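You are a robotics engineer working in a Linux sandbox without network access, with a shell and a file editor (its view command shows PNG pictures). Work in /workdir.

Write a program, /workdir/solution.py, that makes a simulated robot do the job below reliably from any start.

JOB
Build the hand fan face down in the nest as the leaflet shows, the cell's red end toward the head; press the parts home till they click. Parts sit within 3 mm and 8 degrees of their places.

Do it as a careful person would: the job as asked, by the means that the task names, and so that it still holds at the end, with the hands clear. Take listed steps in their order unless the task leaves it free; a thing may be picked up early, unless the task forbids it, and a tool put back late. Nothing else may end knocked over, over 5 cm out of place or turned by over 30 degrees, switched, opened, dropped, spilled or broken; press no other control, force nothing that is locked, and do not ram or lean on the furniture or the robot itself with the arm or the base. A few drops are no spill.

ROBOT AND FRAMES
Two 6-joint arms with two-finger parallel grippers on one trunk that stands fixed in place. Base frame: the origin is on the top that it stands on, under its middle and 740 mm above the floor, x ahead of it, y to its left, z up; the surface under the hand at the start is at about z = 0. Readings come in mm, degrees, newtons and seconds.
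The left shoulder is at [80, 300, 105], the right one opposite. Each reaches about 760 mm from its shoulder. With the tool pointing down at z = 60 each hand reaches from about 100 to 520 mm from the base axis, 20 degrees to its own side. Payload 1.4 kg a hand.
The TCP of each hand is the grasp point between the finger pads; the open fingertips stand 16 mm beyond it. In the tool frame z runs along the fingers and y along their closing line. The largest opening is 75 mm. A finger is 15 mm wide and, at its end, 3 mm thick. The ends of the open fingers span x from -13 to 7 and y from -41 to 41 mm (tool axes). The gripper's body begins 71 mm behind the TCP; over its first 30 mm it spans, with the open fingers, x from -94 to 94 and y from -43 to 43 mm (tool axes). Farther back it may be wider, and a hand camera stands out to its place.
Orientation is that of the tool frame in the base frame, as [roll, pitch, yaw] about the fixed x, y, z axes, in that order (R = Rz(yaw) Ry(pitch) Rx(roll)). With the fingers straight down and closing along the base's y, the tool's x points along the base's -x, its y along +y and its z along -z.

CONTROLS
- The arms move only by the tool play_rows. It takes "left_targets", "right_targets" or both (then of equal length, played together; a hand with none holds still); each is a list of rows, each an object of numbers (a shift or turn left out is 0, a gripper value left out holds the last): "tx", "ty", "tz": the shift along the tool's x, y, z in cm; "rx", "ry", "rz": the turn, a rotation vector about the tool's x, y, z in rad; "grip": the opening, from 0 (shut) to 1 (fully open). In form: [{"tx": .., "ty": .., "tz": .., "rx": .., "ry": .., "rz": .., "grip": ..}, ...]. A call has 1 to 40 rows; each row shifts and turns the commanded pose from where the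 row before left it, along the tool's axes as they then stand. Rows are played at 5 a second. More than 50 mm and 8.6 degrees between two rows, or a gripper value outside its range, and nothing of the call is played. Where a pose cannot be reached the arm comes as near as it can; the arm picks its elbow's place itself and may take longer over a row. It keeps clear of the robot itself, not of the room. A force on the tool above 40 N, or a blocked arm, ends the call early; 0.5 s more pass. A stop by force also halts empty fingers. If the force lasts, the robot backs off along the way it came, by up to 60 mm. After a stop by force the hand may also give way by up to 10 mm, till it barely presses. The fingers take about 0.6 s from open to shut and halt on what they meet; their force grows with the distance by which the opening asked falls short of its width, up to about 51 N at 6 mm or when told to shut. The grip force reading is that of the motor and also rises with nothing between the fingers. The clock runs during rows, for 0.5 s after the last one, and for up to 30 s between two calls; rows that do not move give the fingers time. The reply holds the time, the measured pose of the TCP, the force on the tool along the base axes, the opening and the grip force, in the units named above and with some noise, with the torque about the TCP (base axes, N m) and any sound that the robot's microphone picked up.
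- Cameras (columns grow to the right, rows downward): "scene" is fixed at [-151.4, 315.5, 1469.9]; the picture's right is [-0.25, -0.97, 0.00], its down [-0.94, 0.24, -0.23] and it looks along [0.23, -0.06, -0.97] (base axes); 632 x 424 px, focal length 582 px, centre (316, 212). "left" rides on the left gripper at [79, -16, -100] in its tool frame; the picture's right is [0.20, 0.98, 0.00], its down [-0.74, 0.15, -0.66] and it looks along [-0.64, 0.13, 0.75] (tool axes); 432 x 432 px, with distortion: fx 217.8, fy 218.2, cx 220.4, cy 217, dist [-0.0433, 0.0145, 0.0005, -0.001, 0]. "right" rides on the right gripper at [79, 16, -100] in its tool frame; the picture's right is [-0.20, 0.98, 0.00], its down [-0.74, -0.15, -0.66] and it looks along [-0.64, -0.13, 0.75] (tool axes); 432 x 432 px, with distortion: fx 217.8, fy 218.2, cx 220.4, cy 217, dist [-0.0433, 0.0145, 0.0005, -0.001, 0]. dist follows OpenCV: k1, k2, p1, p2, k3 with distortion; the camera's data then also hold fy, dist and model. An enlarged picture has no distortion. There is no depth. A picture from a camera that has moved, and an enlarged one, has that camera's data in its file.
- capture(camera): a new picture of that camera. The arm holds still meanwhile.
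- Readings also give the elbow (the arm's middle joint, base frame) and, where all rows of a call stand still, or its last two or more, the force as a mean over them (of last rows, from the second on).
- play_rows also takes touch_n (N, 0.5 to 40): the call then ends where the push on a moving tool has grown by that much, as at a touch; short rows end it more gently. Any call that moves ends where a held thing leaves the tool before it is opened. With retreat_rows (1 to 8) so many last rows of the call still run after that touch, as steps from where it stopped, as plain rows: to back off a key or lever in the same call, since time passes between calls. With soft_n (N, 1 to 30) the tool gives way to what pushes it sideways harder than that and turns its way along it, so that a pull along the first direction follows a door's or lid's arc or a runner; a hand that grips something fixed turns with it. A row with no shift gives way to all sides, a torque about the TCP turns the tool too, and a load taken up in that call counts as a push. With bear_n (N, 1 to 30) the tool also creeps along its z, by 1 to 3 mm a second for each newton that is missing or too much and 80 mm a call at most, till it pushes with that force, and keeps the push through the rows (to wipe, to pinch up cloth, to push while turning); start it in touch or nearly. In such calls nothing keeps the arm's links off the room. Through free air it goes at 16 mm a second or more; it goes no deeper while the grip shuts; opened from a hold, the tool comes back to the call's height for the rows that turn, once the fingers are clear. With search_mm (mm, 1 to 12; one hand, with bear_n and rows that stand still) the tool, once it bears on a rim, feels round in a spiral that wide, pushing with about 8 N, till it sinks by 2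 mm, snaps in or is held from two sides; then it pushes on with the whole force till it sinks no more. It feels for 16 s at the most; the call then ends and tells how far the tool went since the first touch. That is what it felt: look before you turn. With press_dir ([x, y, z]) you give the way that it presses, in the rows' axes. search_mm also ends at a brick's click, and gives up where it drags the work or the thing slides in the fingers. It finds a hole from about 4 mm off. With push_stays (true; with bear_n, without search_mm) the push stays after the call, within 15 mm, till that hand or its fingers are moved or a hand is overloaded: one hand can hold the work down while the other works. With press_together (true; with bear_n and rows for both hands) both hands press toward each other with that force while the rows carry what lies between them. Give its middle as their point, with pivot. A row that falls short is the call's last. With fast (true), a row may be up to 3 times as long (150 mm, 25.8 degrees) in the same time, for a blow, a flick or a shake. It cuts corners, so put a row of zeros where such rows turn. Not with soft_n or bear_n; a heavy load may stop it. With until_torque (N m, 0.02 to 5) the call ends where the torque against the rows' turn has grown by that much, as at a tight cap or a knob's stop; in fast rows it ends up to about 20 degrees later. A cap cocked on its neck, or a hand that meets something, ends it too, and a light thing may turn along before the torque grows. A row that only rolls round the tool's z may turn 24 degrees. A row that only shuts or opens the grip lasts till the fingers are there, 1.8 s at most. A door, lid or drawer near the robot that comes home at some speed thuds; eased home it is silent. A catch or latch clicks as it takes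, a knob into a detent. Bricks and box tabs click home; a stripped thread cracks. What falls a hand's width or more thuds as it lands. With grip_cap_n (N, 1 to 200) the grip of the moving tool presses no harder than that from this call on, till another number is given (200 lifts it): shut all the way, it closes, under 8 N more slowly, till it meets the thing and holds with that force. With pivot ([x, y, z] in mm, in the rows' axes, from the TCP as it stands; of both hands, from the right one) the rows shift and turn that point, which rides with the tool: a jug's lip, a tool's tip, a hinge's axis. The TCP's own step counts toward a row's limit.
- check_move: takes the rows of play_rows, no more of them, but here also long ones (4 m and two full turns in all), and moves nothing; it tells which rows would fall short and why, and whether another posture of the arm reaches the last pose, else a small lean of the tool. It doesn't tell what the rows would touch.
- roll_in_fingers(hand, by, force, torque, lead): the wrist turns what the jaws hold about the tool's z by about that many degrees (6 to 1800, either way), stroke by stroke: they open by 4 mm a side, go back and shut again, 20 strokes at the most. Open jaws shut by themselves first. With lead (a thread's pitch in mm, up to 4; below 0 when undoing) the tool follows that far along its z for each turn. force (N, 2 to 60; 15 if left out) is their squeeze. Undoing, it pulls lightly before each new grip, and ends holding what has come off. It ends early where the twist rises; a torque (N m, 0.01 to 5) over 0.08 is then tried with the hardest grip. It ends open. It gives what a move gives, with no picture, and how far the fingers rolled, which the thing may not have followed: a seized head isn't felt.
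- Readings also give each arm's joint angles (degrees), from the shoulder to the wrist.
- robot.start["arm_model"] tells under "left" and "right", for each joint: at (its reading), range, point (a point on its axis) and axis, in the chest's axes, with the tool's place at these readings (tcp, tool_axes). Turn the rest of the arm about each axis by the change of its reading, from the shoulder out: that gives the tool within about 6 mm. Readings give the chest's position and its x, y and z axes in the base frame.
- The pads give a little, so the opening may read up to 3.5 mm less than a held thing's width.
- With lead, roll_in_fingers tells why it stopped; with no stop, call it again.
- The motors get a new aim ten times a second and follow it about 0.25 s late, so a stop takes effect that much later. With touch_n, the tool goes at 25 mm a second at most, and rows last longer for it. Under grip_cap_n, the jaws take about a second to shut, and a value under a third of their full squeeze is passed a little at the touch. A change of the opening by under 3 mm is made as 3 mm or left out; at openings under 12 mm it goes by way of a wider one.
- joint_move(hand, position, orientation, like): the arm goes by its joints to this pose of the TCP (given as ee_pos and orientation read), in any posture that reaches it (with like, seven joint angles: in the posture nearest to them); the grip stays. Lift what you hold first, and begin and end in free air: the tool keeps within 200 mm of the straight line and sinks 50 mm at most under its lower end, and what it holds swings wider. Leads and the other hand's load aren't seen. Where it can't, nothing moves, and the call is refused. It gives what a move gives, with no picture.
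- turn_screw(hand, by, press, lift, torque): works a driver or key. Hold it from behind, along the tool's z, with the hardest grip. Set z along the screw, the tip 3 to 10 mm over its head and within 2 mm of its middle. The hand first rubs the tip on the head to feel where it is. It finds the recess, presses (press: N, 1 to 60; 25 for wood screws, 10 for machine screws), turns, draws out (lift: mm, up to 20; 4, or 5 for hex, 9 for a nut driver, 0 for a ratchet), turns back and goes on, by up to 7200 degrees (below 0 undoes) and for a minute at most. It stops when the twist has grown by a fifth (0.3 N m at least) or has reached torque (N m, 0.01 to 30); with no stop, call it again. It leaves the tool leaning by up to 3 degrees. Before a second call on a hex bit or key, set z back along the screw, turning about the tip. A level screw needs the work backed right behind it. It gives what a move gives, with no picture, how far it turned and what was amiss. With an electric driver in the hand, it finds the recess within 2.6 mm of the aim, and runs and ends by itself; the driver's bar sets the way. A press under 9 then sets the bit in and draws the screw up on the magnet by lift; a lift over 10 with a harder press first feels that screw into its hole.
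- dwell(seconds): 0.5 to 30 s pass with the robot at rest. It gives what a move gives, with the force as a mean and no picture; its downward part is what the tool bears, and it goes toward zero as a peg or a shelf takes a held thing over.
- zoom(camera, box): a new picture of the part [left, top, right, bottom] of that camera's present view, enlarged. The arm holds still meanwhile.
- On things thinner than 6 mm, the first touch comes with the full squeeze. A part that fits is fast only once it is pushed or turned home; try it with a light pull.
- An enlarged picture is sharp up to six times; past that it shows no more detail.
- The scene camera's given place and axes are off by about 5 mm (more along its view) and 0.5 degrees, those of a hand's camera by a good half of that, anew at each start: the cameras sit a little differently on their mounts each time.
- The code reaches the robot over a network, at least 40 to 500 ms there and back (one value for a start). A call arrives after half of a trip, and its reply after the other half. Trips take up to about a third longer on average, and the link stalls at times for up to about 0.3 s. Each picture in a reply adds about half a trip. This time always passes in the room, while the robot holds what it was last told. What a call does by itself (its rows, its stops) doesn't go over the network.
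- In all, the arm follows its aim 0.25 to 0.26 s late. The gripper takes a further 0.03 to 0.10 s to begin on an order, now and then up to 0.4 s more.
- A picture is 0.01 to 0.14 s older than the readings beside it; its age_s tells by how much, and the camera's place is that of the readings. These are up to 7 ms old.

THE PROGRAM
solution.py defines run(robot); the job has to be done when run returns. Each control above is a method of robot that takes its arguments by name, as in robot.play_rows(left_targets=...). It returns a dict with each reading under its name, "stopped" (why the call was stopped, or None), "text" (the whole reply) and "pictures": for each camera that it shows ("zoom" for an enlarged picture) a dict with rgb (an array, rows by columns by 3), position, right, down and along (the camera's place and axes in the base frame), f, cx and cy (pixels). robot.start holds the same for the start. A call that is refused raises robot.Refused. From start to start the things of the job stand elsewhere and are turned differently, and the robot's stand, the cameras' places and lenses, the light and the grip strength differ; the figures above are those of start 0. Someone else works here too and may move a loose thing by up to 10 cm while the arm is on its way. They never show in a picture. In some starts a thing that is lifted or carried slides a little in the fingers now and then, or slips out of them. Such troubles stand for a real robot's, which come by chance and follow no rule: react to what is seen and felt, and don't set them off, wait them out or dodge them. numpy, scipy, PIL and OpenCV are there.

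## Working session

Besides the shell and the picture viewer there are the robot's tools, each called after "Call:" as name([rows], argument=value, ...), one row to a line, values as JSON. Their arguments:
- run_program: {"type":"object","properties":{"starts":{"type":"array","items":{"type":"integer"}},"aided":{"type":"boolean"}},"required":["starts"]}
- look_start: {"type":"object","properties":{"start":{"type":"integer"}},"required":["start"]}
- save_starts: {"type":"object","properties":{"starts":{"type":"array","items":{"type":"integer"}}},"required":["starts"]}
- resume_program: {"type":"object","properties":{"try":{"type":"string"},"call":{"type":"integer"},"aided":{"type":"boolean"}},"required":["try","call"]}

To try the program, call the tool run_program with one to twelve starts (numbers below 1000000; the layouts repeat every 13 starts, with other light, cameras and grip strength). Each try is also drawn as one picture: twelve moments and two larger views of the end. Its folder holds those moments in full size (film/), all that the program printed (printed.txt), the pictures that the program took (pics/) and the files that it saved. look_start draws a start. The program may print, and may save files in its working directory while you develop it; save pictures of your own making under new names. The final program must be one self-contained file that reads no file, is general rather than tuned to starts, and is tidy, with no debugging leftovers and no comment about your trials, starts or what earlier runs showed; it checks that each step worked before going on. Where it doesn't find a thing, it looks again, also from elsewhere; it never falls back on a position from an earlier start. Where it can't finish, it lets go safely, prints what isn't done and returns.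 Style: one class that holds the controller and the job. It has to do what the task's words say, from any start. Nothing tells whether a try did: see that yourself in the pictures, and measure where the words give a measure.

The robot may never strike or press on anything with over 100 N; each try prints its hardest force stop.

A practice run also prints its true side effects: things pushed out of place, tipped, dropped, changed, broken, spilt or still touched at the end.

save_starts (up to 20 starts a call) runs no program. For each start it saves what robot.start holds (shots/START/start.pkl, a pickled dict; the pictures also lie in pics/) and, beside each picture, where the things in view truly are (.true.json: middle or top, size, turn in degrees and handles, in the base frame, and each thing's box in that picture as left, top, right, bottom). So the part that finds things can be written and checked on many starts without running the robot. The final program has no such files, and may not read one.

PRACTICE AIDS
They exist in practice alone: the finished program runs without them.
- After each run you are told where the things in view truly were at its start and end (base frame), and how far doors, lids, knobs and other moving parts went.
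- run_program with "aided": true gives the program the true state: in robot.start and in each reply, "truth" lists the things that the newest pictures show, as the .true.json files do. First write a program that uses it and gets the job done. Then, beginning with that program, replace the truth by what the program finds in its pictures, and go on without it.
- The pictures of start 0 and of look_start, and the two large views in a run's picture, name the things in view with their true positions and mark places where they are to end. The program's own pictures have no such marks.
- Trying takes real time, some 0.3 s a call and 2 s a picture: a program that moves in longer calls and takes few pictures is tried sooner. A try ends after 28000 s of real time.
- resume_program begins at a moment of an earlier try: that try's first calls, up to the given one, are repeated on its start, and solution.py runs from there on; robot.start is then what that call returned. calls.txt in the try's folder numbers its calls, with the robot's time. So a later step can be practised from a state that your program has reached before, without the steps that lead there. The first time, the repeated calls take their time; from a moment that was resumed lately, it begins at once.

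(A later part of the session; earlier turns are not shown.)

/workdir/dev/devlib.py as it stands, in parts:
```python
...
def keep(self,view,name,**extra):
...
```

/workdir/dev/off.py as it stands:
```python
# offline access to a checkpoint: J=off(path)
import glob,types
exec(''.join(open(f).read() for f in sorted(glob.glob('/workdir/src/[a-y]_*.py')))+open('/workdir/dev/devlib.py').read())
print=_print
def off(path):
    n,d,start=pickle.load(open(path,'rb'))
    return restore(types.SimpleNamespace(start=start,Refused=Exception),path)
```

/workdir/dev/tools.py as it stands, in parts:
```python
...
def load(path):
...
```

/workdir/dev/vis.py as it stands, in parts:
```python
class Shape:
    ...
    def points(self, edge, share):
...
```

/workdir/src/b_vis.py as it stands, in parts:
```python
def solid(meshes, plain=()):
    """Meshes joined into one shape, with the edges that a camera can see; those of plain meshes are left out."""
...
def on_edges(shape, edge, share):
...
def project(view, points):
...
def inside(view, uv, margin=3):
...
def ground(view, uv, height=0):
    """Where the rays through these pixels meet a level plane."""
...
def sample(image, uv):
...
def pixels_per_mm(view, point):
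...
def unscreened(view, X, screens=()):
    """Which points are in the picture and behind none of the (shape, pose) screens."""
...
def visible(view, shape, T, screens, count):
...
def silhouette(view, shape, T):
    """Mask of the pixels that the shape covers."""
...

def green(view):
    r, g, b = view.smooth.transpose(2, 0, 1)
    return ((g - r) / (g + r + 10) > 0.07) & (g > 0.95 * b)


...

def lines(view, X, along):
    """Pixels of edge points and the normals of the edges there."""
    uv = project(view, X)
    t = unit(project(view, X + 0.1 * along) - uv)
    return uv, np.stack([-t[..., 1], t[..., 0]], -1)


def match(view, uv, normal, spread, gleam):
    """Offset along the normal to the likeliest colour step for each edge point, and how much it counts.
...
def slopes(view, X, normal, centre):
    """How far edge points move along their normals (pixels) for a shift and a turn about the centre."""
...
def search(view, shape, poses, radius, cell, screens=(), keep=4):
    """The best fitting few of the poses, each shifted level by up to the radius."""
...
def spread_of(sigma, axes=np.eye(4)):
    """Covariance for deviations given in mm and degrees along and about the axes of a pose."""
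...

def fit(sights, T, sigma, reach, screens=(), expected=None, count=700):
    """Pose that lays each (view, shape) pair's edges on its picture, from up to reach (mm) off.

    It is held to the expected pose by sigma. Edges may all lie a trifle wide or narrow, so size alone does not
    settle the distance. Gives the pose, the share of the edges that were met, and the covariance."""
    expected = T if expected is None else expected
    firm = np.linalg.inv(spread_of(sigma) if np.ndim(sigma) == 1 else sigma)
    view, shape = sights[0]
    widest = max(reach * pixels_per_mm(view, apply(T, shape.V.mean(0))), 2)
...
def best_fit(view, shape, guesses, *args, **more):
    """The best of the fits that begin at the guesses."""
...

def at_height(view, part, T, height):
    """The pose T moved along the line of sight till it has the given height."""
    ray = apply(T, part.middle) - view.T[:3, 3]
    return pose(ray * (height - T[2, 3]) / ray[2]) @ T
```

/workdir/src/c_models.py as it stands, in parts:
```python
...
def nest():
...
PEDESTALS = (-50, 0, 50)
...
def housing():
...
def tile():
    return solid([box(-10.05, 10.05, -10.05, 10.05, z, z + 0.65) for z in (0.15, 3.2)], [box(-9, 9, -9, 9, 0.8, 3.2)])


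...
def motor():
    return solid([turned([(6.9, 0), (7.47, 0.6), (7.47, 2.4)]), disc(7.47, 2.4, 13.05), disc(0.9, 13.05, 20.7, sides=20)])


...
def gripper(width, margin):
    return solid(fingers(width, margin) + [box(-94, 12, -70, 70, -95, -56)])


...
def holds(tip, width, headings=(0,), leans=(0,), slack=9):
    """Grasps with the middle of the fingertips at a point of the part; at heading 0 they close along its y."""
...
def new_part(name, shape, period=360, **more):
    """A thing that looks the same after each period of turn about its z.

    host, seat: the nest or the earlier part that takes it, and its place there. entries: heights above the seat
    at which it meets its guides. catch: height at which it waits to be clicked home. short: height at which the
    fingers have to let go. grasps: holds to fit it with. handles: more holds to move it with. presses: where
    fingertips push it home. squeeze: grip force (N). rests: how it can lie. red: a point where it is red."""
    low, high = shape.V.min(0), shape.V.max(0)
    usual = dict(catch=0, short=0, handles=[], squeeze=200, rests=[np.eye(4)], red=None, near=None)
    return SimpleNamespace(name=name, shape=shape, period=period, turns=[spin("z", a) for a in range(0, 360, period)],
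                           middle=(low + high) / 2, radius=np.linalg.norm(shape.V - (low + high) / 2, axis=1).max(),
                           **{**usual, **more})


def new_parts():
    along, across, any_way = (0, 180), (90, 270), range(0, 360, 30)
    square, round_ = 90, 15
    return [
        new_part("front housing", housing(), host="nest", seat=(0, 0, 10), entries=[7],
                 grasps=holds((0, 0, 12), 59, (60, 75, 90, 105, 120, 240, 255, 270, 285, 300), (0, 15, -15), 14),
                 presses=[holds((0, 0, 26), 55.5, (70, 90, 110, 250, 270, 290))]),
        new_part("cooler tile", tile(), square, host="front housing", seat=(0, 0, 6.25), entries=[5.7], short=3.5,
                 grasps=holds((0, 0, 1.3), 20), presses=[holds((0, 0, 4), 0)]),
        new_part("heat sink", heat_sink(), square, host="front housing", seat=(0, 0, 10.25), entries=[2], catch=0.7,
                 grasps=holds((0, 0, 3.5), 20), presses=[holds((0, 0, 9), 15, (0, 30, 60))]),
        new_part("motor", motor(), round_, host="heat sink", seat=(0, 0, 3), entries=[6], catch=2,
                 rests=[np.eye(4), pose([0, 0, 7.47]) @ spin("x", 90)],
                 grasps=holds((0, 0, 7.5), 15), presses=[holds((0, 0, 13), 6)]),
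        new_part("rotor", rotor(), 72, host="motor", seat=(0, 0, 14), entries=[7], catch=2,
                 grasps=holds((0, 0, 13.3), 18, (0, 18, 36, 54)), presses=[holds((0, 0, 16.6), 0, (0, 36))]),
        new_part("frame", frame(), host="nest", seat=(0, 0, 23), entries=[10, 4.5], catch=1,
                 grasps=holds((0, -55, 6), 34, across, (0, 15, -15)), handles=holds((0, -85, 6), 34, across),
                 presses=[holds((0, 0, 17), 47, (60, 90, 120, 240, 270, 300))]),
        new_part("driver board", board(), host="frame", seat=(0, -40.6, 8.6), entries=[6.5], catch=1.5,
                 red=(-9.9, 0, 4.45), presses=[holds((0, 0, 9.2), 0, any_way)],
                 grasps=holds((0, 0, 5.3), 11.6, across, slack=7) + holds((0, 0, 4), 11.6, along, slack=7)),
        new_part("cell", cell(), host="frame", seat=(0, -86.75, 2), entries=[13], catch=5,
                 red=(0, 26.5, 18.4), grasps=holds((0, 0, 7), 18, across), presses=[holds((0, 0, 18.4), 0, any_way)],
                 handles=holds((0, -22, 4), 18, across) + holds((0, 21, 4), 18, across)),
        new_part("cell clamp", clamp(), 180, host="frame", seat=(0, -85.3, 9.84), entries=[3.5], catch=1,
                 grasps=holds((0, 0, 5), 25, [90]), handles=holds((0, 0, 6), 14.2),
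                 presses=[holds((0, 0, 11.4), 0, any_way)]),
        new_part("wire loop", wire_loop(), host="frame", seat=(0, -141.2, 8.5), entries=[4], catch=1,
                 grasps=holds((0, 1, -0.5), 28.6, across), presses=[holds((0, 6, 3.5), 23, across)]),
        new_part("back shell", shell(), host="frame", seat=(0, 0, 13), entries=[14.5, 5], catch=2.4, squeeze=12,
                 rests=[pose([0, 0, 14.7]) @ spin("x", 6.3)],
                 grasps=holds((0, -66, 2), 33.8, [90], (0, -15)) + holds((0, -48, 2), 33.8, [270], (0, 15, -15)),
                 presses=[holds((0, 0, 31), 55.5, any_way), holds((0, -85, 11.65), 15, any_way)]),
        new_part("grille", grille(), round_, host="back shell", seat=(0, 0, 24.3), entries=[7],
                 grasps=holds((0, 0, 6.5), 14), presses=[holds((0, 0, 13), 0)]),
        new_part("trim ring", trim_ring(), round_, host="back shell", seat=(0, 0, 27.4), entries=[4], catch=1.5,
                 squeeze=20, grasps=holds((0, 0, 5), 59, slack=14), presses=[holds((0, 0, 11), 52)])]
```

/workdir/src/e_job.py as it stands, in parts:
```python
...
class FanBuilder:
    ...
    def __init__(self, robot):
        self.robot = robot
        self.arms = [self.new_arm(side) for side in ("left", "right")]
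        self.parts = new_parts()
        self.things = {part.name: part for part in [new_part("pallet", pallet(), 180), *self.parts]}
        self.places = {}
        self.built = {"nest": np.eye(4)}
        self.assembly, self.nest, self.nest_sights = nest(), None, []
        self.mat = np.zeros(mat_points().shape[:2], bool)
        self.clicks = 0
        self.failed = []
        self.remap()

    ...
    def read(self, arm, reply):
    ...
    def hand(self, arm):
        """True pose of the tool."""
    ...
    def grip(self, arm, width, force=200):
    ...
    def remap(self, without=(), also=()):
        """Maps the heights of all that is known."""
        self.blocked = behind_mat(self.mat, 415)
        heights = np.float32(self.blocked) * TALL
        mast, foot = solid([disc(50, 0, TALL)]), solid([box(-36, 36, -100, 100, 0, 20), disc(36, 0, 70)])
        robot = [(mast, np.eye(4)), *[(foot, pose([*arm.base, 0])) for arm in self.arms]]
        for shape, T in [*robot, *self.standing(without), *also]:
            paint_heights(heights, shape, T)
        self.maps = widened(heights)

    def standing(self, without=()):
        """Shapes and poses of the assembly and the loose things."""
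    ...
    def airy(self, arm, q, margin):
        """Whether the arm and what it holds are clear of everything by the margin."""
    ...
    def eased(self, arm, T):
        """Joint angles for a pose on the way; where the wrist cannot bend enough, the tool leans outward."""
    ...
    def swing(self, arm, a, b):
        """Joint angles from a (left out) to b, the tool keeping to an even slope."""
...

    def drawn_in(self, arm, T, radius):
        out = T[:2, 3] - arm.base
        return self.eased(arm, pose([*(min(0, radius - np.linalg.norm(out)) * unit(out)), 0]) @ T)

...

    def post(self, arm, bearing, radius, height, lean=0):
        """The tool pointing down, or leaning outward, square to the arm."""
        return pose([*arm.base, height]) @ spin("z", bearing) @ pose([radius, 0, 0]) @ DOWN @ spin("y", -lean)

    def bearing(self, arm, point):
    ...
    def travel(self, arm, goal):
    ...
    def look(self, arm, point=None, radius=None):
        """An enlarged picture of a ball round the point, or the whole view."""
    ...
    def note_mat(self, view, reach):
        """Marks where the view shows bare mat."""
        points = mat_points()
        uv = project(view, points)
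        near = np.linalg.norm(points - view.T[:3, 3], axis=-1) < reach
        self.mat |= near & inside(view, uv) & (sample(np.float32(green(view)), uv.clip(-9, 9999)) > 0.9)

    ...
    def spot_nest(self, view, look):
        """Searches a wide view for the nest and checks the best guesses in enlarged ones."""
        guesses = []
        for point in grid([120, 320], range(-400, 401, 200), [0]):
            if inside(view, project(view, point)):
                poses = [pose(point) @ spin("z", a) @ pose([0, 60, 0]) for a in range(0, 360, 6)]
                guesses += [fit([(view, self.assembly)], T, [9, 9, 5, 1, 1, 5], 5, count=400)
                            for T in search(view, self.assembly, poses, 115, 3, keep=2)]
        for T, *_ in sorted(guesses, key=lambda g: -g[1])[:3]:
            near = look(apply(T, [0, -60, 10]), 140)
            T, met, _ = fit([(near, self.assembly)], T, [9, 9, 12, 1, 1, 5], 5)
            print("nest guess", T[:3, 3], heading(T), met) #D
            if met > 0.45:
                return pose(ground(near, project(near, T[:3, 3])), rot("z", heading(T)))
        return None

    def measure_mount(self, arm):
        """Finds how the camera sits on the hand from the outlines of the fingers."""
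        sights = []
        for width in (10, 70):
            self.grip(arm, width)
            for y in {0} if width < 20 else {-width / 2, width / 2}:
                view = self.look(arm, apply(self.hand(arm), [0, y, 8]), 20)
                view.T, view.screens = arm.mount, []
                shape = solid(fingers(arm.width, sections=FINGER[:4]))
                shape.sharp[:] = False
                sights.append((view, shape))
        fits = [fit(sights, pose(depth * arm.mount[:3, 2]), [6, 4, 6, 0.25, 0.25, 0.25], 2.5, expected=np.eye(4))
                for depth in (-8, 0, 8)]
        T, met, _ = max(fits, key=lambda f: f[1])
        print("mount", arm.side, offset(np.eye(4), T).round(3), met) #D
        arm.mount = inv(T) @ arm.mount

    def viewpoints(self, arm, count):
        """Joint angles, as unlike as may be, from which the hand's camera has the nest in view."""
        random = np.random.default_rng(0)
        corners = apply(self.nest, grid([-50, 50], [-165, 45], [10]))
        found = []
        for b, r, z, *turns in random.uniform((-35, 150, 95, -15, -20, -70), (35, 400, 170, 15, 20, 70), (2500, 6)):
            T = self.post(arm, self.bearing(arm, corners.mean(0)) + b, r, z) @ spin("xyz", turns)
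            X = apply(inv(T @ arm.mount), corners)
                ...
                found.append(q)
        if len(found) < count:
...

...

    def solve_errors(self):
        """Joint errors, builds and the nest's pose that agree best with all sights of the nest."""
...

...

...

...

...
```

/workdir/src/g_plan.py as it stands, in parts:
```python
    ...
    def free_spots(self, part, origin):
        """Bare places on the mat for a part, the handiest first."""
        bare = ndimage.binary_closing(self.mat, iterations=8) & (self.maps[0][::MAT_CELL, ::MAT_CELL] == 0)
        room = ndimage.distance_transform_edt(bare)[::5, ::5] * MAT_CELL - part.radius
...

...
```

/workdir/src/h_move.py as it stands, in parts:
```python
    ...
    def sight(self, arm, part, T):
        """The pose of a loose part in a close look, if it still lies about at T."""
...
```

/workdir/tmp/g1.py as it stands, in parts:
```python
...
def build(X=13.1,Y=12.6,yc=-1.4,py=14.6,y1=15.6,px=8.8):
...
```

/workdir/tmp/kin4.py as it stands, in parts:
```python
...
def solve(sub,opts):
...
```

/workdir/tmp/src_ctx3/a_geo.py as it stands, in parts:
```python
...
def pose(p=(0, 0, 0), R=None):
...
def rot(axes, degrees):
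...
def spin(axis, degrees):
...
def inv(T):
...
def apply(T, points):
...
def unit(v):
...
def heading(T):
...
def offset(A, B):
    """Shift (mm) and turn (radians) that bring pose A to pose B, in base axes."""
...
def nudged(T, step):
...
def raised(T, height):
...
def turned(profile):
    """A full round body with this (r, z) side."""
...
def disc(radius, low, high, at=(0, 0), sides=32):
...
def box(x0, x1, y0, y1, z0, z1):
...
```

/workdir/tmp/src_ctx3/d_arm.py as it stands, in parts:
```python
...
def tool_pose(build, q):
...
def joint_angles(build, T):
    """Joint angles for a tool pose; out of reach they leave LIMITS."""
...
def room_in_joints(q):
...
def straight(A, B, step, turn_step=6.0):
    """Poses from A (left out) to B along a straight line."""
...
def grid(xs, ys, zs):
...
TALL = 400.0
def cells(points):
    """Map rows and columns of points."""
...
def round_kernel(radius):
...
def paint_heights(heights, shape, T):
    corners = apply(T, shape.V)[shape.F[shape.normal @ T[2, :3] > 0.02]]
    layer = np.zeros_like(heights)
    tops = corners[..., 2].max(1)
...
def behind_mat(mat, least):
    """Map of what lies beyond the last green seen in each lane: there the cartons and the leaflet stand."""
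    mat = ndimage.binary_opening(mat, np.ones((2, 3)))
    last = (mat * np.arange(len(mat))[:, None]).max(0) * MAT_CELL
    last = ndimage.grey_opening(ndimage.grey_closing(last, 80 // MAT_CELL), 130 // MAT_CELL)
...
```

View /workdir/tmp/m.jpg

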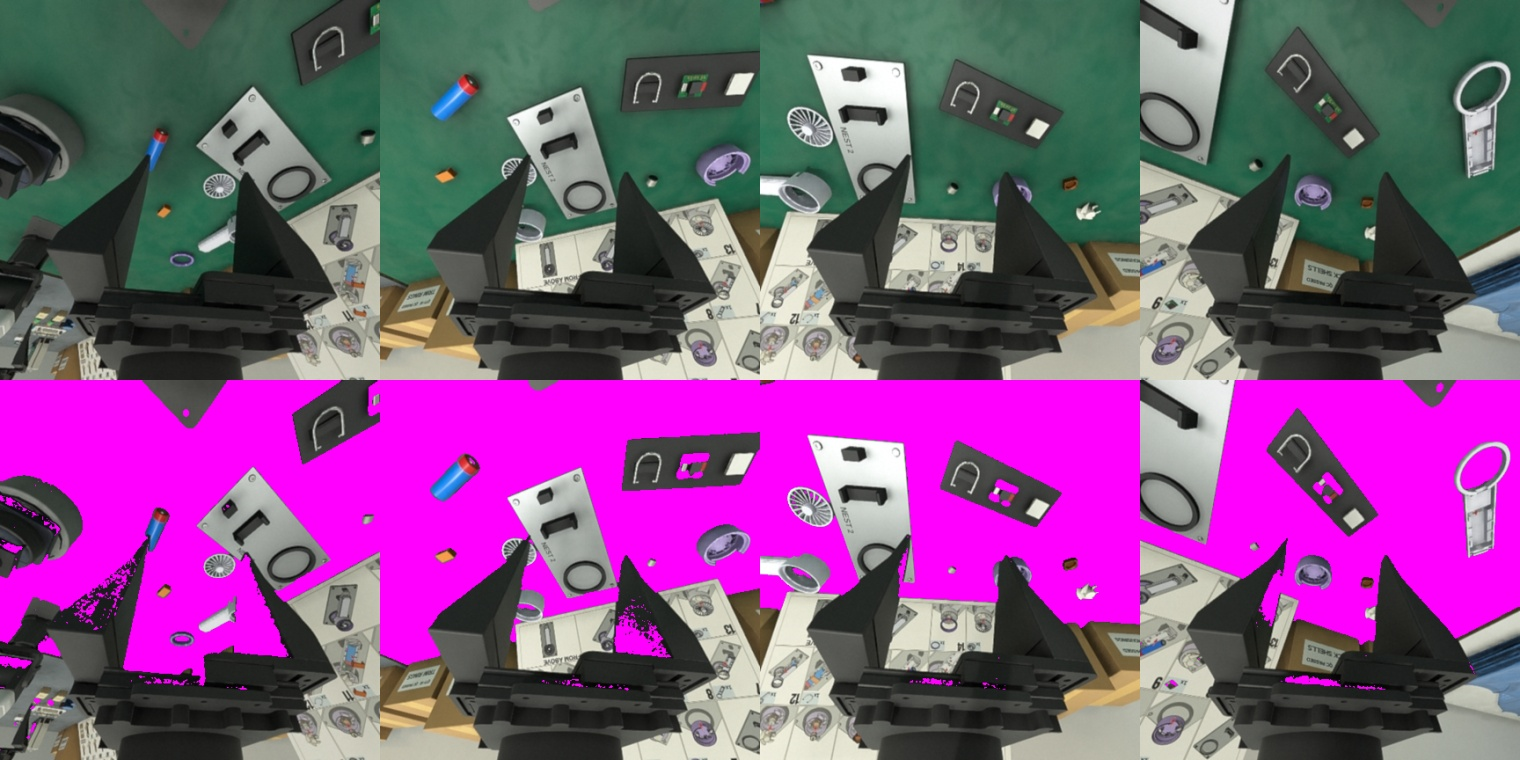

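```bash
cd /workdir && grep settle -B1 -A1 runs/032_start15/log.txt | sed -n '/nest \[ 1.92/,/lowered \[-0.41/p' | cut -c1-120 | head -30; grep -A3 "built front" -B4 runs/032_start15/log.txt | grep -v settle| cut -c1-150; python3 tmp/mont.py tmp/m.jpg 2 700 $(ls runs/032_start15/ov/*hover_front* | head -1) runs/032_start15/ov/*placed_front*
```

```text
  nest [ 1.92  0.09  0.08 -0.07  0.    0.21] 0.66
      settle [-0.21  0.58 -1.54] [ 0.34  0.   -0.09 -0.  ]
      settle [ 0.46 -1.65  1.57] [-0.39 -0.19  0.31 -0.  ]
      settle [-0.33  0.39  0.18] [-0.    0.13 -0.   -0.  ]
      settle [ 0.25 -0.52  0.11] [-0.   -0.11  0.   -0.  ]
      settle [ 0.13 -0.23  0.01] [-0. -0.  0. -0.]
  start [0.27 0.42 8.98] dipped [-0.66  0.1   6.52]
--
  nest [ 2.03 -0.43  0.09 -0.09 -0.02  0.22] 0.66
      settle [0.92 0.3  1.08] [-0.13 -0.09 -0.27 -0.  ]
      settle [-0.2  -0.13  0.14] [-0.  0.  0.  0.]
  start [0.36 0.76 8.85] dipped [-0.05  0.72  6.38]
--
  nest [ 1.99 -0.6   0.26 -0.1  -0.01  0.24] 0.67
      settle [-0.33  3.11 -0.33] [ 0.2   0.43 -0.7   0.  ]
      settle [ 1.26 -0.39  0.51] [-0.   -0.28 -0.17  0.  ]
      settle [-1.31  1.36 -0.21] [-0.    0.43 -0.    0.  ]
      settle [1.11 0.04 0.3 ] [ 0.   -0.21 -0.24 -0.  ]
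      settle [ 0.21 -0.83 -0.2 ] [ 0.   -0.16  0.16 -0.  ]
      settle [ 0.55 -0.15 -0.02] [ 0.   -0.14 -0.    0.  ]
      settle [ 0.14 -0.66 -0.13] [ 0.   -0.12  0.14  0.  ]
      settle [0.04 0.45 0.15] [-0.    0.   -0.12  0.  ]
  start [0.39 1.19 9.16] dipped [ 0.24 -0.5   5.23]
--
  sight [ 0.23  1.37 -0.3  -0.02 -0.19  0.09] 0.65 r 196.57 free z 0.07
      settle [-0.03  0.05  0.42] [-0.  0. -0. -0.]
      settle [-0.47 -0.47 -1.14] [0.36 0.   0.   0.  ]
      settle [-0.53 -0.05 -1.12] [ 0.37 -0.   -0.   -0.  ]
      settle [ 0.22 -0.14 -0.07] [ 0. -0.  0. -0.]
  grip 18.8 20 off [-0.16  0.2   0.07] [0.04 0.29 0.08]
  slid [ 0.33 -1.28  0.92]
  lowered [-0.41 -2.28 -0.76] [-1.5 -1.7  5.3]
  nest [ 0.11 -0.01  1.03 -0.06 -0.2   0.27] 0.67
  placed [-0.6   0.36 -0.49 -0.23 -0.21  0.03] 0.5 0.36 
== checkpoint 171 built front housing t 435 cpu 45
plan cooler tile left direct 0.94 0
  sight [ 0.23  1.37 -0.3  -0.02 -0.19  0.09] 0.65 r 196.57 free z 0.07
```

View /workdir/tmp/m.jpg

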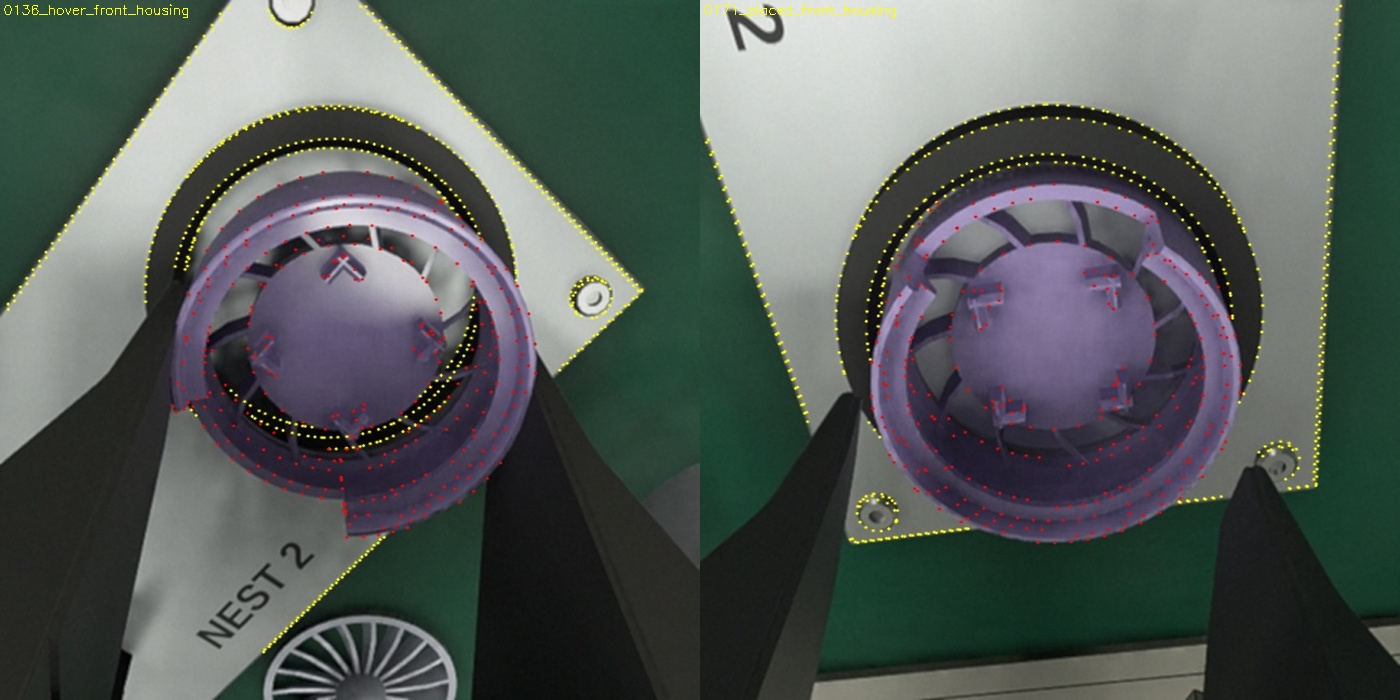

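```bash
cd /workdir && cat > tmp/c4.py <<'E'
exec(open('dev/off.py').read())
import importlib;tl={};exec(open('dev/tools.py').read(),tl);load=tl['load']
H,N=housing(),nest()
for d in sorted(glob.glob('runs/03[12]_*')):
    cps=glob.glob(d+'/cp_*built_front*')
    if not cps: continue
    n,D,st=pickle.load(open(cps[0],'rb'));Tn=D['nest'];S=D['built']['front housing']
    for f in sorted(glob.glob(d+'/my/*placed_front*png')+glob.glob(d+'/my/*hover_heat*png')[:1]+glob.glob(d+'/my/*hover_rotor*png')[:1]):
        v=load(f)
        A,m1,_=best_fit(v,N,[Tn]+search(v,N,[Tn],5,.7,[(H,Tn@S)],keep=2),[3,3,3,.3,.3,.5],1,[(H,Tn@S)],Tn,2500)
        B,m2,_=best_fit(v,H,[raised(A@S,h) for h in(0,-1)],[3,3,3,.3,.3,1],1,[(N,A)],A@S,2500)
        r=inv(A@S)@B;ray=unit(apply(inv(A@S),v.T[:3,3])-[0,0,15])
        print(d[-7:],f.split('/')[-1][5:16],'nest z %.2f'%A[2,3],offset(np.eye(4),r)*[1,1,1,57,57,57],'%.2f %.2f'%(m1,m2),ray, 'z if centred %.2f'%(r[2,3]-ray[2]*(r[:2,3]@ray[:2])/(ray[:2]@ray[:2])))
E
python3 tmp/c4.py
```

```text
_start3 placed_fron nest z 0.39 [ 0.8   0.41 -1.25  0.01  0.01 -0.03] 0.70 0.56 [ 0.06 -0.49  0.87] z if centred -0.71
_start8 placed_fron nest z 1.27 [ 0.03  0.28 -1.36 -0.01 -0.03  0.06] 0.66 0.51 [-0.07 -0.49  0.87] z if centred -0.87
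_start8 hover_heat_ nest z 0.45 [-0.07  0.17 -0.82 -0.03 -0.01 -0.18] 0.66 0.51 [ 0.1  -0.54  0.84] z if centred -0.55
_start8 hover_rotor nest z 1.15 [ 0.41  0.57 -1.06  0.02 -0.04  0.21] 0.66 0.44 [-0.14 -0.43  0.89] z if centred 0.26
start13 placed_fron nest z 0.74 [ 0.12 -0.06 -1.48  0.02  0.03 -0.09] 0.63 0.52 [ 0.11 -0.48  0.87] z if centred -1.63
start13 hover_heat_ nest z 0.24 [-0.28 -0.82 -0.63  0.02 -0.02 -0.32] 0.66 0.51 [ 0.12 -0.55  0.82] z if centred -1.72
start14 placed_fron nest z 0.55 [ 0.37 -0.48 -1.47  0.   -0.03 -0.16] 0.66 0.53 [ 0.06 -0.48  0.87] z if centred -2.40
start15 placed_fron nest z 1.65 [-0.62  0.72 -1.36  0.01 -0.02  0.13] 0.69 0.52 [-0.05 -0.48  0.88] z if centred -0.18
start15 hover_heat_ nest z 1.40 [-0.75  0.41 -1.32  0.01  0.05 -0.64] 0.63 0.52 [ 0.16 -0.54  0.83] z if centred -0.42
start15 hover_rotor nest z 1.37 [-0.79  0.02 -1.06  0.05 -0.02 -0.32] 0.66 0.42 [-0.13 -0.44  0.89] z if centred -1.46
start17 placed_fron nest z 1.36 [ 0.39 -0.59 -1.43  0.01 -0.05  0.02] 0.68 0.52 [-0.07 -0.47  0.88] z if centred -2.41
start18 placed_fron nest z 1.43 [-0.74  0.46 -1.49  0.    0.02  0.1 ] 0.65 0.46 [-0.06 -0.49  0.87] z if centred -0.82
```

```bash
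cd /workdir && cp -r src tmp/src_ctx5a && cat > tmp/ed.py <<'E'
def sub(f,a,b):
    f='/workdir/src/'+f;s=open(f).read();assert s.count(a)==1,(f,a,s.count(a));open(f,'w').write(s.replace(a,b))
def between(f,a,b,new):
    f='/workdir/src/'+f;s=open(f).read();assert s.count(a)==1,(f,a,s.count(a));i=s.index(a);j=s.index(b,i+1) if b else len(s);open(f,'w').write(s[:i]+new+s[j:])
E
python3 - <<'E'
exec(open('tmp/ed.py').read())
between('b_vis.py','def green(view)','def lines(','''def green(view, clearly=0.07):
    r, g, b = view.smooth.transpose(2, 0, 1)
    return ((g - r) / (g + r + 10) > clearly) & (g > 0.95 * b)


def screened(view):
    """Mask of the pixels that the view's own hand covers."""
    mask = np.zeros(view.size[::-1], np.uint8)
    for shape, T in view.screens:
        mask |= silhouette(view, shape, T)
    return mask


def red(r, g, b):
    return r - max(g, b) > 0.1 * (r + g + b + 30)


def pale(r, g, b):
    return min(r, g, b) > 85


def tinted(view, part, T):
    """Whether a part at T shows the colour that marks it."""
    if part.tint is None:
        return True
    test, *points = part.tint
    colours = sample(view.smooth, project(view, apply(T, points))[None])[0]
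    return sum(test(*colour) for colour in colours) > len(points) / 2


''')
between('b_vis.py','def fit(sights','def at_height','''def fit(sights, T, sigma, reach, screens=(), expected=None, count=700, bloom=0.05):
    """Pose that lays each (view, shape) pair's edges on its picture, from up to reach (mm) off.

    It is held to the expected pose by sigma. Edges may all lie wide or narrow by the bloom (mm), so size alone
    does not settle the distance. Gives the pose T, its covariance (spread), the share of the edges that were met,
    and as gain the length of edge that was met beyond chance."""
    expected = T if expected is None else expected
    firm = np.linalg.inv(spread_of(sigma) if np.ndim(sigma) == 1 else sigma)
    view, shape = sights[0]
    widest = max(reach * pixels_per_mm(view, apply(T, shape.V.mean(0))), 2)
    for spread in np.geomspace(widest, 1.2, 2 + int(np.log(widest / 1.2) / 0.5)):
        marks = [(view, shape, *on_edges(shape, *visible(view, shape, T, screens, count))) for view, shape in sights]
        marks = [m for m in marks if len(m[2]) > 5]
        if not marks:
            return SimpleNamespace(T=T, met=0.0, gain=0.0, spread=np.linalg.inv(firm))
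        for _ in range(3):
            H, b, met, gain = np.pad(firm, (0, 1)), np.append(firm @ offset(T, expected), 0), [], 0
            H[6, 6] = (bloom + 0.2 * sights[0][1].gleam) ** -2
            for view, shape, X, along in marks:
                X, scale = apply(T, X), pixels_per_mm(view, T[:3, 3])
                uv, normal = lines(view, X, along @ T[:3, :3].T)
                away, weight = match(view, uv, normal, spread, shape.gleam * scale)
                J, arms = slopes(view, X, normal, T[:3, 3]), X - X.mean(0)
                J = np.c_[J, (J[:, :3] * arms).sum(1) / np.linalg.norm(arms, axis=1).mean()]
                met.append(weight)
                gain += (weight - 0.25).sum() * np.median(np.linalg.norm(np.diff(uv, axis=0), axis=1)) / scale
                weight = weight / (spread ** 2 + 2 * away ** 2) * 250 / count
                H += J.T @ (J * weight[:, None])
                b += J.T @ (away * weight)
            T = nudged(T, np.linalg.solve(H, b)[:6])
    met = np.concatenate(met)
    return SimpleNamespace(T=T, met=met.sum() / (len(met) + 10), gain=gain, spread=np.linalg.inv(H)[:6, :6])


def best_fit(view, shape, guesses, *args, **more):
    """The best of the fits that begin at the guesses."""
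    fits = [fit([(view, shape)], T, *args, **more) for T in guesses]
    return max(fits, key=lambda f: f.gain, default=SimpleNamespace(T=None, met=0.0, gain=-np.inf))


def likelier(usual, unusual):
    """The usual fit, unless the unusual one explains the picture clearly better."""
    return unusual if unusual.met > 0.4 and unusual.gain > 1.2 * max(usual.gain, 0) + 3 else usual


''')
sub('c_models.py','''    return solid([box(-10.05, 10.05, -10.05, 10.05, z, z + 0.65) for z in (0.15, 3.2)], [box(-9, 9, -9, 9, 0.8, 3.2)])''',
'''    return solid([box(-10.05, 10.05, -10.05, 10.05, 0.15, 3.85)])''')
sub('c_models.py','''    return solid([turned([(6.9, 0), (7.47, 0.6), (7.47, 2.4)]), disc(7.47, 2.4, 13.05), disc(0.9, 13.05, 20.7, sides=20)])''',
'''    return solid([turned([(7, 0), (7.6, 0.6), (7.6, 2.45)]), disc(7.6, 2.45, 13.25), disc(0.9, 13.25, 21, sides=20)])''')
sub('c_models.py','pose([0, 0, 7.47]) @ spin','pose([0, 0, 7.6]) @ spin')
sub('c_models.py','''[box(-94, 12, -70, 70, -95, -56)])''','''[box(-94, 12, -70, 70, -95, -56), box(-80, 5, -45, 45, -200, -95)])''')
sub('c_models.py','rests: how it can lie. red: a point where it is red."""','rests: how it can lie.\n    tint: a colour test and points that pass it."""')
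sub('c_models.py','red=None, near=None','tint=None, near=None')
sub('c_models.py','seat=(0, 0, 10), entries=[7]','seat=(0, 0, 8.8), entries=[7.7]')
sub('c_models.py','''short=3.5,
                 grasps=holds((0, 0, 1.3), 20)''','''short=3.5,
                 tint=(pale, *grid([-3, 3], [-3, 3], [3.85])),
                 grasps=holds((0, 0, 1.3), 20)''')
sub('c_models.py','red=(-9.9, 0, 4.45),','tint=(red, *grid([-10.3], [-2, 0, 2], [4.45])),')
sub('c_models.py','''red=(0, 26.5, 18.4), grasps=holds((0, 0, 7), 18, across), presses=[holds((0, 0, 18.4), 0, any_way)],''',
 '''tint=(red, *grid([-4, 0, 4], [26.5], [18])),
                 grasps=holds((0, 0, 7), 18, across), presses=[holds((0, 0, 18.4), 0, any_way)],''')
sub('c_models.py','''grasps=holds((0, 1, -0.5), 28.6, across), presses=[holds((0, 6, 3.5), 23, across)]),''',
 '''grasps=holds((0, 1, -0.5), 28.6, across, (0, 15, -15)) + holds((0, 1, 0.3), 28.6, across),
                 presses=[holds((0, 6, 3.5), 23, across)]),''')

# ---- job: routes, looking
sub('e_job.py','''        self.failed = []
        self.remap()''','''        self.failed, self.doubts = [], []
        self.random = np.random.default_rng(0)
        self.remap()''')
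sub('e_job.py','heights = np.float32(self.blocked) * TALL','heights = np.float32(np.where(self.blocked, TALL, -1))')
sub('d_arm.py','layer = np.zeros_like(heights)','layer = np.full_like(heights, -1)')
sub('d_arm.py','''    mat = ndimage.binary_opening(mat, np.ones((2, 3)))
''','''    patches, _ = ndimage.label(ndimage.binary_opening(mat, np.ones((2, 3))))
    mat = (np.bincount(patches.ravel())[patches] > 400) & (patches > 0)
''')
between('e_job.py','    def drawn_in','    def post(','''    def clear_swing(self, arm, a, b, margin):
        return all(self.airy(arm, q, margin) for q in self.swing(arm, a, b)[::-1])

    def rise(self, arm, *poses):
        """Joint angles along straight lines through the poses, the first left out."""
        return [self.eased(arm, T) for A, B in zip(poses, poses[1:]) for T in straight(A, B, 20)]

    def way_out(self, arm, T, height, margin):
        """Joint angles from a pose out into free air: up to the height at least, and if need be toward open space."""
        roll = np.clip(joint_angles(arm.build, T)[5], -100, 100)
        haven = self.post(arm, self.bearing(arm, T[:3, 3]), 240, 130) @ spin("z", roll)
        for share in (0, 0.1, 0.2, 0.4, 0.7, 1):
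            for z in np.arange(max(height, T[2, 3] + 15 * (share > 0)), 220, 12):
                above = raised(T, z - T[2, 3])
                out = nudged(above, share * offset(above, haven))
                if self.airy(arm, self.eased(arm, out), margin):
                    return self.rise(arm, T, above, out)
        return None

    def detour(self, arm, a, b, margin):
        """Stops on a free way between two postures, found among chance postures ever further from the direct one."""
        trees = [[[a]], [[b]]]
        for n in range(500):
            stray = min(1, 0.15 + n / 200) * self.random.uniform(-1, 1, 6) * [220, 220, 100, 0.3, 0.5, 0.8]
            q = self.eased(arm, nudged(tool_pose(arm.build, a + (b - a) * self.random.random()), stray))
            if not self.airy(arm, q, margin):
                continue
            links = []
            for tree in trees:
                nearest = sorted(tree[1:], key=lambda stops: np.abs(stops[-1] - q).sum())[:2]
                for stops in tree[:1] + nearest:
                    if self.clear_swing(arm, stops[-1], q, margin):
                        tree.append(stops + [q])
                        links.append(tree[-1])
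                        break
            if len(links) == 2:
                return links[0] + links[1][-2::-1]
        return None

    def route(self, arm, goal, margin):
        """A free way to the goal: up, across and down, or else round about.

        A load is carried low. An empty hand stays above any loose part, wherever that may lie by now."""
        start, last = self.hand(arm), [joint_angles(arm.build, goal)]
        least = 80 * (np.linalg.norm(offset(start, goal)[:2]) > 40 and not arm.load)
        for height in np.arange(max(least, min(start[2, 3], goal[2, 3])), max(140, start[2, 3], goal[2, 3]) + 13, 12):
            A, B = (raised(T, max(0, height - T[2, 3])) for T in (start, goal))
            a, b = self.eased(arm, A), self.eased(arm, B)
            if self.airy(arm, a, margin) and self.clear_swing(arm, a, b, margin):
                return self.rise(arm, start, A) + self.swing(arm, a, b) + self.rise(arm, B, goal)[:-1] + last
        up, down = (self.way_out(arm, T, least, margin) for T in (start, goal))
        stops = up and down and self.detour(arm, up[-1], down[-1], margin)
        return stops and up + [q for a, b in zip(stops, stops[1:]) for q in self.swing(arm, a, b)] + down[::-1] + last

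''')
sub('e_job.py','''        self.mat |= near & inside(view, uv) & (sample(np.float32(green(view)), uv.clip(-9, 9999)) > 0.9)''',
'''        bare = green(view, 0.11) & (cv2.dilate(screened(view), round_kernel(8)) == 0)
        self.mat |= near & inside(view, uv) & (sample(np.float32(bare), uv.clip(-9, 9999)) > 0.9)''')
sub('e_job.py','''        for T, *_ in sorted(guesses, key=lambda g: -g[1])[:3]:
            near = look(apply(T, [0, -60, 10]), 140)
            T, met, _ = fit([(near, self.assembly)], T, [9, 9, 12, 1, 1, 5], 5)
            print("nest guess", T[:3, 3], heading(T), met) #D
            if met > 0.45:
                return pose(ground(near, project(near, T[:3, 3])), rot("z", heading(T)))''','''        for guess in sorted(guesses, key=lambda g: -g.gain)[:3]:
            near = look(apply(guess.T, [0, -60, 10]), 140)
            seen = fit([(near, self.assembly)], guess.T, [9, 9, 12, 1, 1, 5], 5)
            print("nest guess", seen.T[:3, 3], heading(seen.T), seen.met) #D
            if seen.met > 0.45:
                return pose(ground(near, project(near, seen.T[:3, 3])), rot("z", heading(seen.T)))''')
sub('e_job.py','''        T, met, _ = max(fits, key=lambda f: f[1])
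        print("mount", arm.side, offset(np.eye(4), T).round(3), met) #D
        arm.mount = inv(T) @ arm.mount
''','''        best = max(fits, key=lambda f: f.met)
        print("mount", arm.side, offset(np.eye(4), best.T).round(3), best.met) #D
        arm.mount = inv(best.T) @ arm.mount
        self.grip(arm, 0)
''')
between('e_job.py','    def viewpoints(','    def solve_errors','''    def views_of(self, arm, points, lowest, tries):
        """Postures in free air from which the hand's camera has the points in view, not too low in the picture."""
        found = []
        bounds = (-35, 150, 95, -15, -25, -70), (35, 400, 190, 15, 20, 70)
        for aside, radius, height, *turns in self.random.uniform(*bounds, (tries, 6)):
            T = self.post(arm, self.bearing(arm, points.mean(0)) + aside, radius, height) @ spin("xyz", turns)
            X = apply(inv(T @ arm.mount), points)
            rays = X[:, :2] / np.maximum(X[:, 2:], 1)
            if np.abs(rays).max() < 0.9 and rays[:, 1].max() < lowest and X[:, 2].mean() < 420:
                q = joint_angles(arm.build, T)
                found += [q] * bool(room_in_joints(q) > 4 and self.airy(arm, q, 21))
        return found

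    def viewpoints(self, arm, count):
        """Postures, as unlike as may be, that show the nest."""
        found = np.array(self.views_of(arm, apply(self.nest, grid([-50, 50], [-165, 45], [10])), 0.45, 2500))
        if len(found) < count:
            raise RuntimeError("the %s hand cannot get a view of the nest" % arm.side)
        marks = np.c_[found[:, 1:3], found[:, 1:4].sum(1), found[:, 4:]] / [30, 40, 20, 15, 50]
        chosen = [np.argmin(np.linalg.norm(marks - marks.mean(0), axis=1))]
        while len(chosen) < count:
            chosen.append(np.argmax(np.linalg.norm(marks[:, None] - marks[chosen], axis=2).min(1)))
        return found[chosen[:1] + sorted(chosen[1:], key=lambda k: found[k, 5])]

    def calibrate(self, arm):
        """Looks at the nest from several postures to learn the errors of the arm's readings."""
        for q in self.viewpoints(arm, 8):
            if not self.airy(arm, q, 6):
                continue
            self.travel(arm, tool_pose(arm.build, q))
            if not arm.calibrated:
                self.measure_mount(arm)
                arm.calibrated = True
            known = sum(sight[0] is arm for sight in self.nest_sights)
            view = self.look(arm, apply(self.nest, [0, -60, 10]), 115 if known else 150)
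            self.keep(view, "calib") #D
            guesses = search(view, self.assembly, [self.nest @ spin("z", a) for a in (-6, -3, 0, 3, 6)],
                             20 if known else 55, 2)
            seen = best_fit(view, self.assembly, guesses, [20, 20, 20, 4, 4, 4], 5)
            if seen.met > 0.4:
                spread = 1.5 * seen.spread + spread_of([0.5, 0.5, 0.4, 0.1, 0.1, 0.1])
                weight = np.linalg.cholesky(np.linalg.inv(spread)).T
                self.nest_sights.append((arm, arm.q + arm.play, inv(view.T) @ seen.T, weight))
                self.solve_errors()
        print(arm.side, "errors", arm.errors, "flange", arm.build.flange[:3, 3], "stand", arm.build.stand[:3, 3], "sights", len(self.nest_sights)) #D
        if sum(sight[0] is arm for sight in self.nest_sights) < 3:
            raise RuntimeError("the %s hand's camera does not recognise the nest" % arm.side)
        self.remap()

''')
E
cat > src/f_find.py <<'E'

    # ------------------------------------------------------------ finding the parts

    def blobs(self, view):
        """Patches on the mat that nothing known accounts for, the largest first."""
        uv = np.stack(np.meshgrid(*map(np.arange, view.size)), -1)
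        floor, bare = ground(view, uv), green(view)
        scale = view.f / max(np.linalg.norm(floor[len(uv) // 2, len(uv) // 2] - view.T[:3, 3]), 1)
        brush = round_kernel(int(np.clip(2.5 * scale, 2, 8)))
        hidden = screened(view)
        hidden[[0, -1]] = hidden[:, [0, -1]] = 1
        known = np.uint8((self.maps[6][cells(floor)] == TALL) | (np.linalg.norm(floor - view.T[:3, 3], axis=-1) > 700))
        for shape, T in self.standing():
            known |= silhouette(view, shape, T)
        dark = view.smooth.max(2) < 110
        for arm in self.arms:
            known |= dark & (np.abs(floor[..., :2] - arm.base) < (42, 106)).all(-1)
        hidden, known = cv2.dilate(hidden, round_kernel(3)), cv2.dilate(known, brush)
        odd = cv2.morphologyEx(np.uint8(~bare) & ~(hidden | known), cv2.MORPH_OPEN, np.ones((2, 2)))
        count, labels, stats, _ = cv2.connectedComponentsWithStats(cv2.morphologyEx(odd, cv2.MORPH_CLOSE, brush))
        found = []
        for k in 1 + np.flatnonzero(stats[1:, 4] > 20):
            mask = np.uint8(labels == k)
            centre, size = cv2.minEnclosingCircle(cv2.findNonZero(mask))
            point = ground(view, centre, 8)
            scale = pixels_per_mm(view, point)
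            border = cv2.dilate(mask, round_kernel(2)) > mask
            sized = 6 < size / scale < 130 and stats[k, 4] / scale ** 2 > 60
            if sized and known[border].mean() < 0.45 and bare[border].mean() > 0.3:
                found.append(SimpleNamespace(mask=mask > 0, centre=centre, point=point, radius=size / scale,
                                             cut=hidden[border].mean() > 0.03))
        return sorted(found, key=lambda blob: -blob.radius)

    def locate(self, view, part, poses, radius, sigma=(5, 5, 1.5, 1, 1, 6), screens=()):
        """The best fit of a part near one of the poses."""
        cell = max(0.7, part.radius / 35, 1.3 * part.shape.gleam)
        guesses = [T for T in search(view, part.shape, poses, radius, cell, screens, 16) if tinted(view, part, T)]
        return best_fit(view, part.shape, guesses[:4], sigma, 1.2 * cell, screens, count=600)

    def lying_at(self, part, point, rest, height):
        """Poses of a part at rest with its middle over the point, turned every way."""
        middle = apply(rest, part.middle)
        period = part.period if rest[2, 2] > 0.9 else 360
        step = 15 if period == 15 else int(np.clip(150 / part.radius, 4, 10))
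        over = pose([*-middle[:2], 0]) @ rest
        return [pose([*point[:2], height]) @ spin("z", a) @ over for a in range(0, period, step)]

    def identify(self, view, blob):
        """Notes which thing the blob is and where that lies; tells whether it is a thing of the job."""
        bare, options = green(view), []
        for part in self.things.values():
            if part.name in self.built or not 0.6 < part.radius / blob.radius < 2:
                continue
            for rest in part.rests:
                point = ground(view, blob.centre, apply(rest, part.middle)[2])
                poses = self.lying_at(part, point, rest, 0)
                seen = self.locate(view, part, poses, 5 + 0.3 * part.radius, screens=self.fixed())
                if seen.met < 0.42 or abs(seen.T[2, 3] - rest[2, 3]) > 9:
                    continue
                covered = silhouette(view, part.shape, seen.T)
                hull = cv2.fillConvexPoly(covered * 0, cv2.convexHull(cv2.findNonZero(covered)), 1)
                explained = cv2.dilate(hull, round_kernel(5))[blob.mask].mean()
                filled = 1 - bare[covered > 0].mean()
                print("   ", part.name, "%.2f %.2f %.2f z%.1f" % (seen.met, explained, filled, seen.T[2, 3] - rest[2, 3])) #D
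                if explained > 0.7 and filled > 0.3:
                    options.append((seen.met + explained + filled / 2, part, at_height(view, part, seen.T, rest[2, 3])))
        if not options:
            return False
        score, part, T = max(options, key=lambda o: o[0])
        if part.name not in self.places or score > part.score - 0.15:
            self.places[part.name], part.score = T, score
            print("found", part.name, T[:3, 3], round(heading(T)), round(score, 2)) #D
        return True

    def fixed(self):
        return [(self.assembly, self.nest)]

    def scan(self, arm, tried):
        """Takes a wide look and a close one at everything new in it. What stays unclear is noted as a doubt."""
        view = self.look(arm)
        self.note_mat(view, 650)
        self.remap()
        self.keep(view, "wide") #D
        for blob in self.blobs(view):
            if blob.cut or sum(np.linalg.norm(blob.point - point) < 12 for point in tried) > 2:
                self.doubts.append((blob.point, blob.radius))
                continue
            near = self.look(arm, blob.point, 1.25 * blob.radius + 15)
            self.keep(near, "blob") #D
            print("  blob", blob.point, round(blob.radius, 1)) #D
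            tried.append(blob.point)
            close = [other for other in self.blobs(near) if np.linalg.norm(other.point - blob.point) < blob.radius]
            if close and not self.identify(near, close[0]):
                self.doubts.append((blob.point, blob.radius))
        if "pallet" in self.places:
            self.scan_pallet(arm, view)
        self.remap()

    def scan_pallet(self, arm, view):
        for point in apply(self.places["pallet"], grid(PEDESTALS, [0], [14])):
            missing = [part for part in self.missing() if part.name in ("cooler tile", "driver board", "wire loop")]
            if not missing or any(np.linalg.norm(T[:3, 3] - point) < 10 for T in self.places.values()):
                continue
            self.doubts.append((point, 20))
            if unscreened(view, point + grid([-20, 20], [-20, 20], [0])).all():
                near = self.look(arm, point, 30)
                self.keep(near, "pedestal") #D
                fits = [(self.locate(near, part, self.lying_at(part, point, np.eye(4), 14), 8), part)
                        for part in missing]
                seen, part = max(fits, key=lambda f: f[0].met)
                print("  pedestal", [(f[1].name, round(float(f[0].met), 2)) for f in fits]) #D
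                if seen.met > 0.46:
                    self.places[part.name], part.score = at_height(near, part, seen.T, 14), 2

    def missing(self):
        return [part for part in self.parts if part.name not in self.places and part.name not in self.built]

    def explained(self, point):
        """Whether a part is known to lie at the point."""
        boxes = [(self.things[name], apply(inv(T), point)) for name, T in self.places.items()
                 if name != "pallet" or point[2] < 13]
        return any((np.abs(X - part.middle) < np.ptp(part.shape.V, axis=0) / 2 + 12).all() for part, X in boxes)

    def look_down_on(self, point, radius, before):
        """Brings a hand to where its camera sees the point steeply, and not from where it was seen before."""
        options = []
        for arm in self.arms:
            ring = point + min(radius + 10, 70) * np.array([(1, 0, 0), (0, 1, 0), (-1, 0, 0), (0, -1, 0)])
            for q in self.views_of(arm, ring, -0.15, 500):
                ray = (tool_pose(arm.build, q) @ arm.mount)[:3, 3] - point
                novelty = min([np.linalg.norm(ray + point - eye) for eye in before], default=150)
                merit = unit(ray)[2] - np.linalg.norm(ray) / 1500 + min(novelty, 150) / 500 - 0.1 * arm.parked
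                options.append((merit, arm, tool_pose(arm.build, q)))
        if not options:
            return None
        _, arm, T = max(options, key=lambda o: o[0])
        self.grip(arm, 0)
        self.travel(arm, T)
        return arm

    def clear_up(self, wanted, tried):
        """Takes a better look at each doubtful place, twice at most, till the wanted parts are found."""
        visits = []
        while self.doubts and len(visits) < 16 and any(part.name not in self.places for part in wanted):
            point, radius = self.doubts.pop(0)
            before = [eye for place, eye in visits if np.linalg.norm(place - point) < 45]
            if len(before) < 2 and not self.explained(point):
                print("doubt", point, radius) #D
                arm = self.look_down_on(point, radius, before)
                if arm:
                    visits.append((point, (self.hand(arm) @ arm.mount)[:3, 3]))
                    self.scan(arm, tried)
        self.doubts = []

    def survey(self):
        """Sweeps the hands' cameras over the bench till all parts are found."""
        tried = []
        for arm in self.arms:
            bearings = np.arange(-60, 101, 26) * arm.outward
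            posts = [self.post(arm, b, 170, 150) for b in bearings]
            for T in posts + [self.post(arm, b, 250, 220, 24) for b in bearings[::-1]]:
                if self.missing() and self.airy(arm, joint_angles(arm.build, T), 12):
                    self.travel(arm, T)
                    self.grip(arm, 0)
                    self.scan(arm, tried)
            self.doubts.sort(key=lambda doubt: np.linalg.norm(doubt[0] - self.nest[:3, 3]))
            self.clear_up(self.missing(), tried)

    def forget(self, part, point):
        """Notes that a part has to be sought again, beginning at the point."""
        part.near = point
        gone = [part.name]
        if point[2] > 10 and "pallet" in self.places and part.name in self.places:
            gone += [name for name, T in self.places.items() if name == "pallet" or abs(T[2, 3] - 14) < 0.1]
        self.places = {name: T for name, T in self.places.items() if name not in gone}

    def seek(self, part):
        """Looks for a part round where it last was, then all over the bench."""
        if part.near is not None:
            around = np.array([(0, 0), (80, 0), (0, 80), (-80, 0), (0, -80)])
            self.doubts = [(np.append(part.near[:2] + step, 8), 50) for step in around]
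            self.clear_up([part], [])
        if part.name not in self.places and part.searches < 2:
            part.searches += 1
            self.survey()
        if part.name not in self.places:
            raise RuntimeError("the %s is not to be seen" % part.name)
E
sed -i 's/(self.maps\[0\]\[::MAT_CELL, ::MAT_CELL\] == 0)/(self.maps[0][::MAT_CELL, ::MAT_CELL] < 0)/' src/g_plan.py
```

```text
(no output)
```

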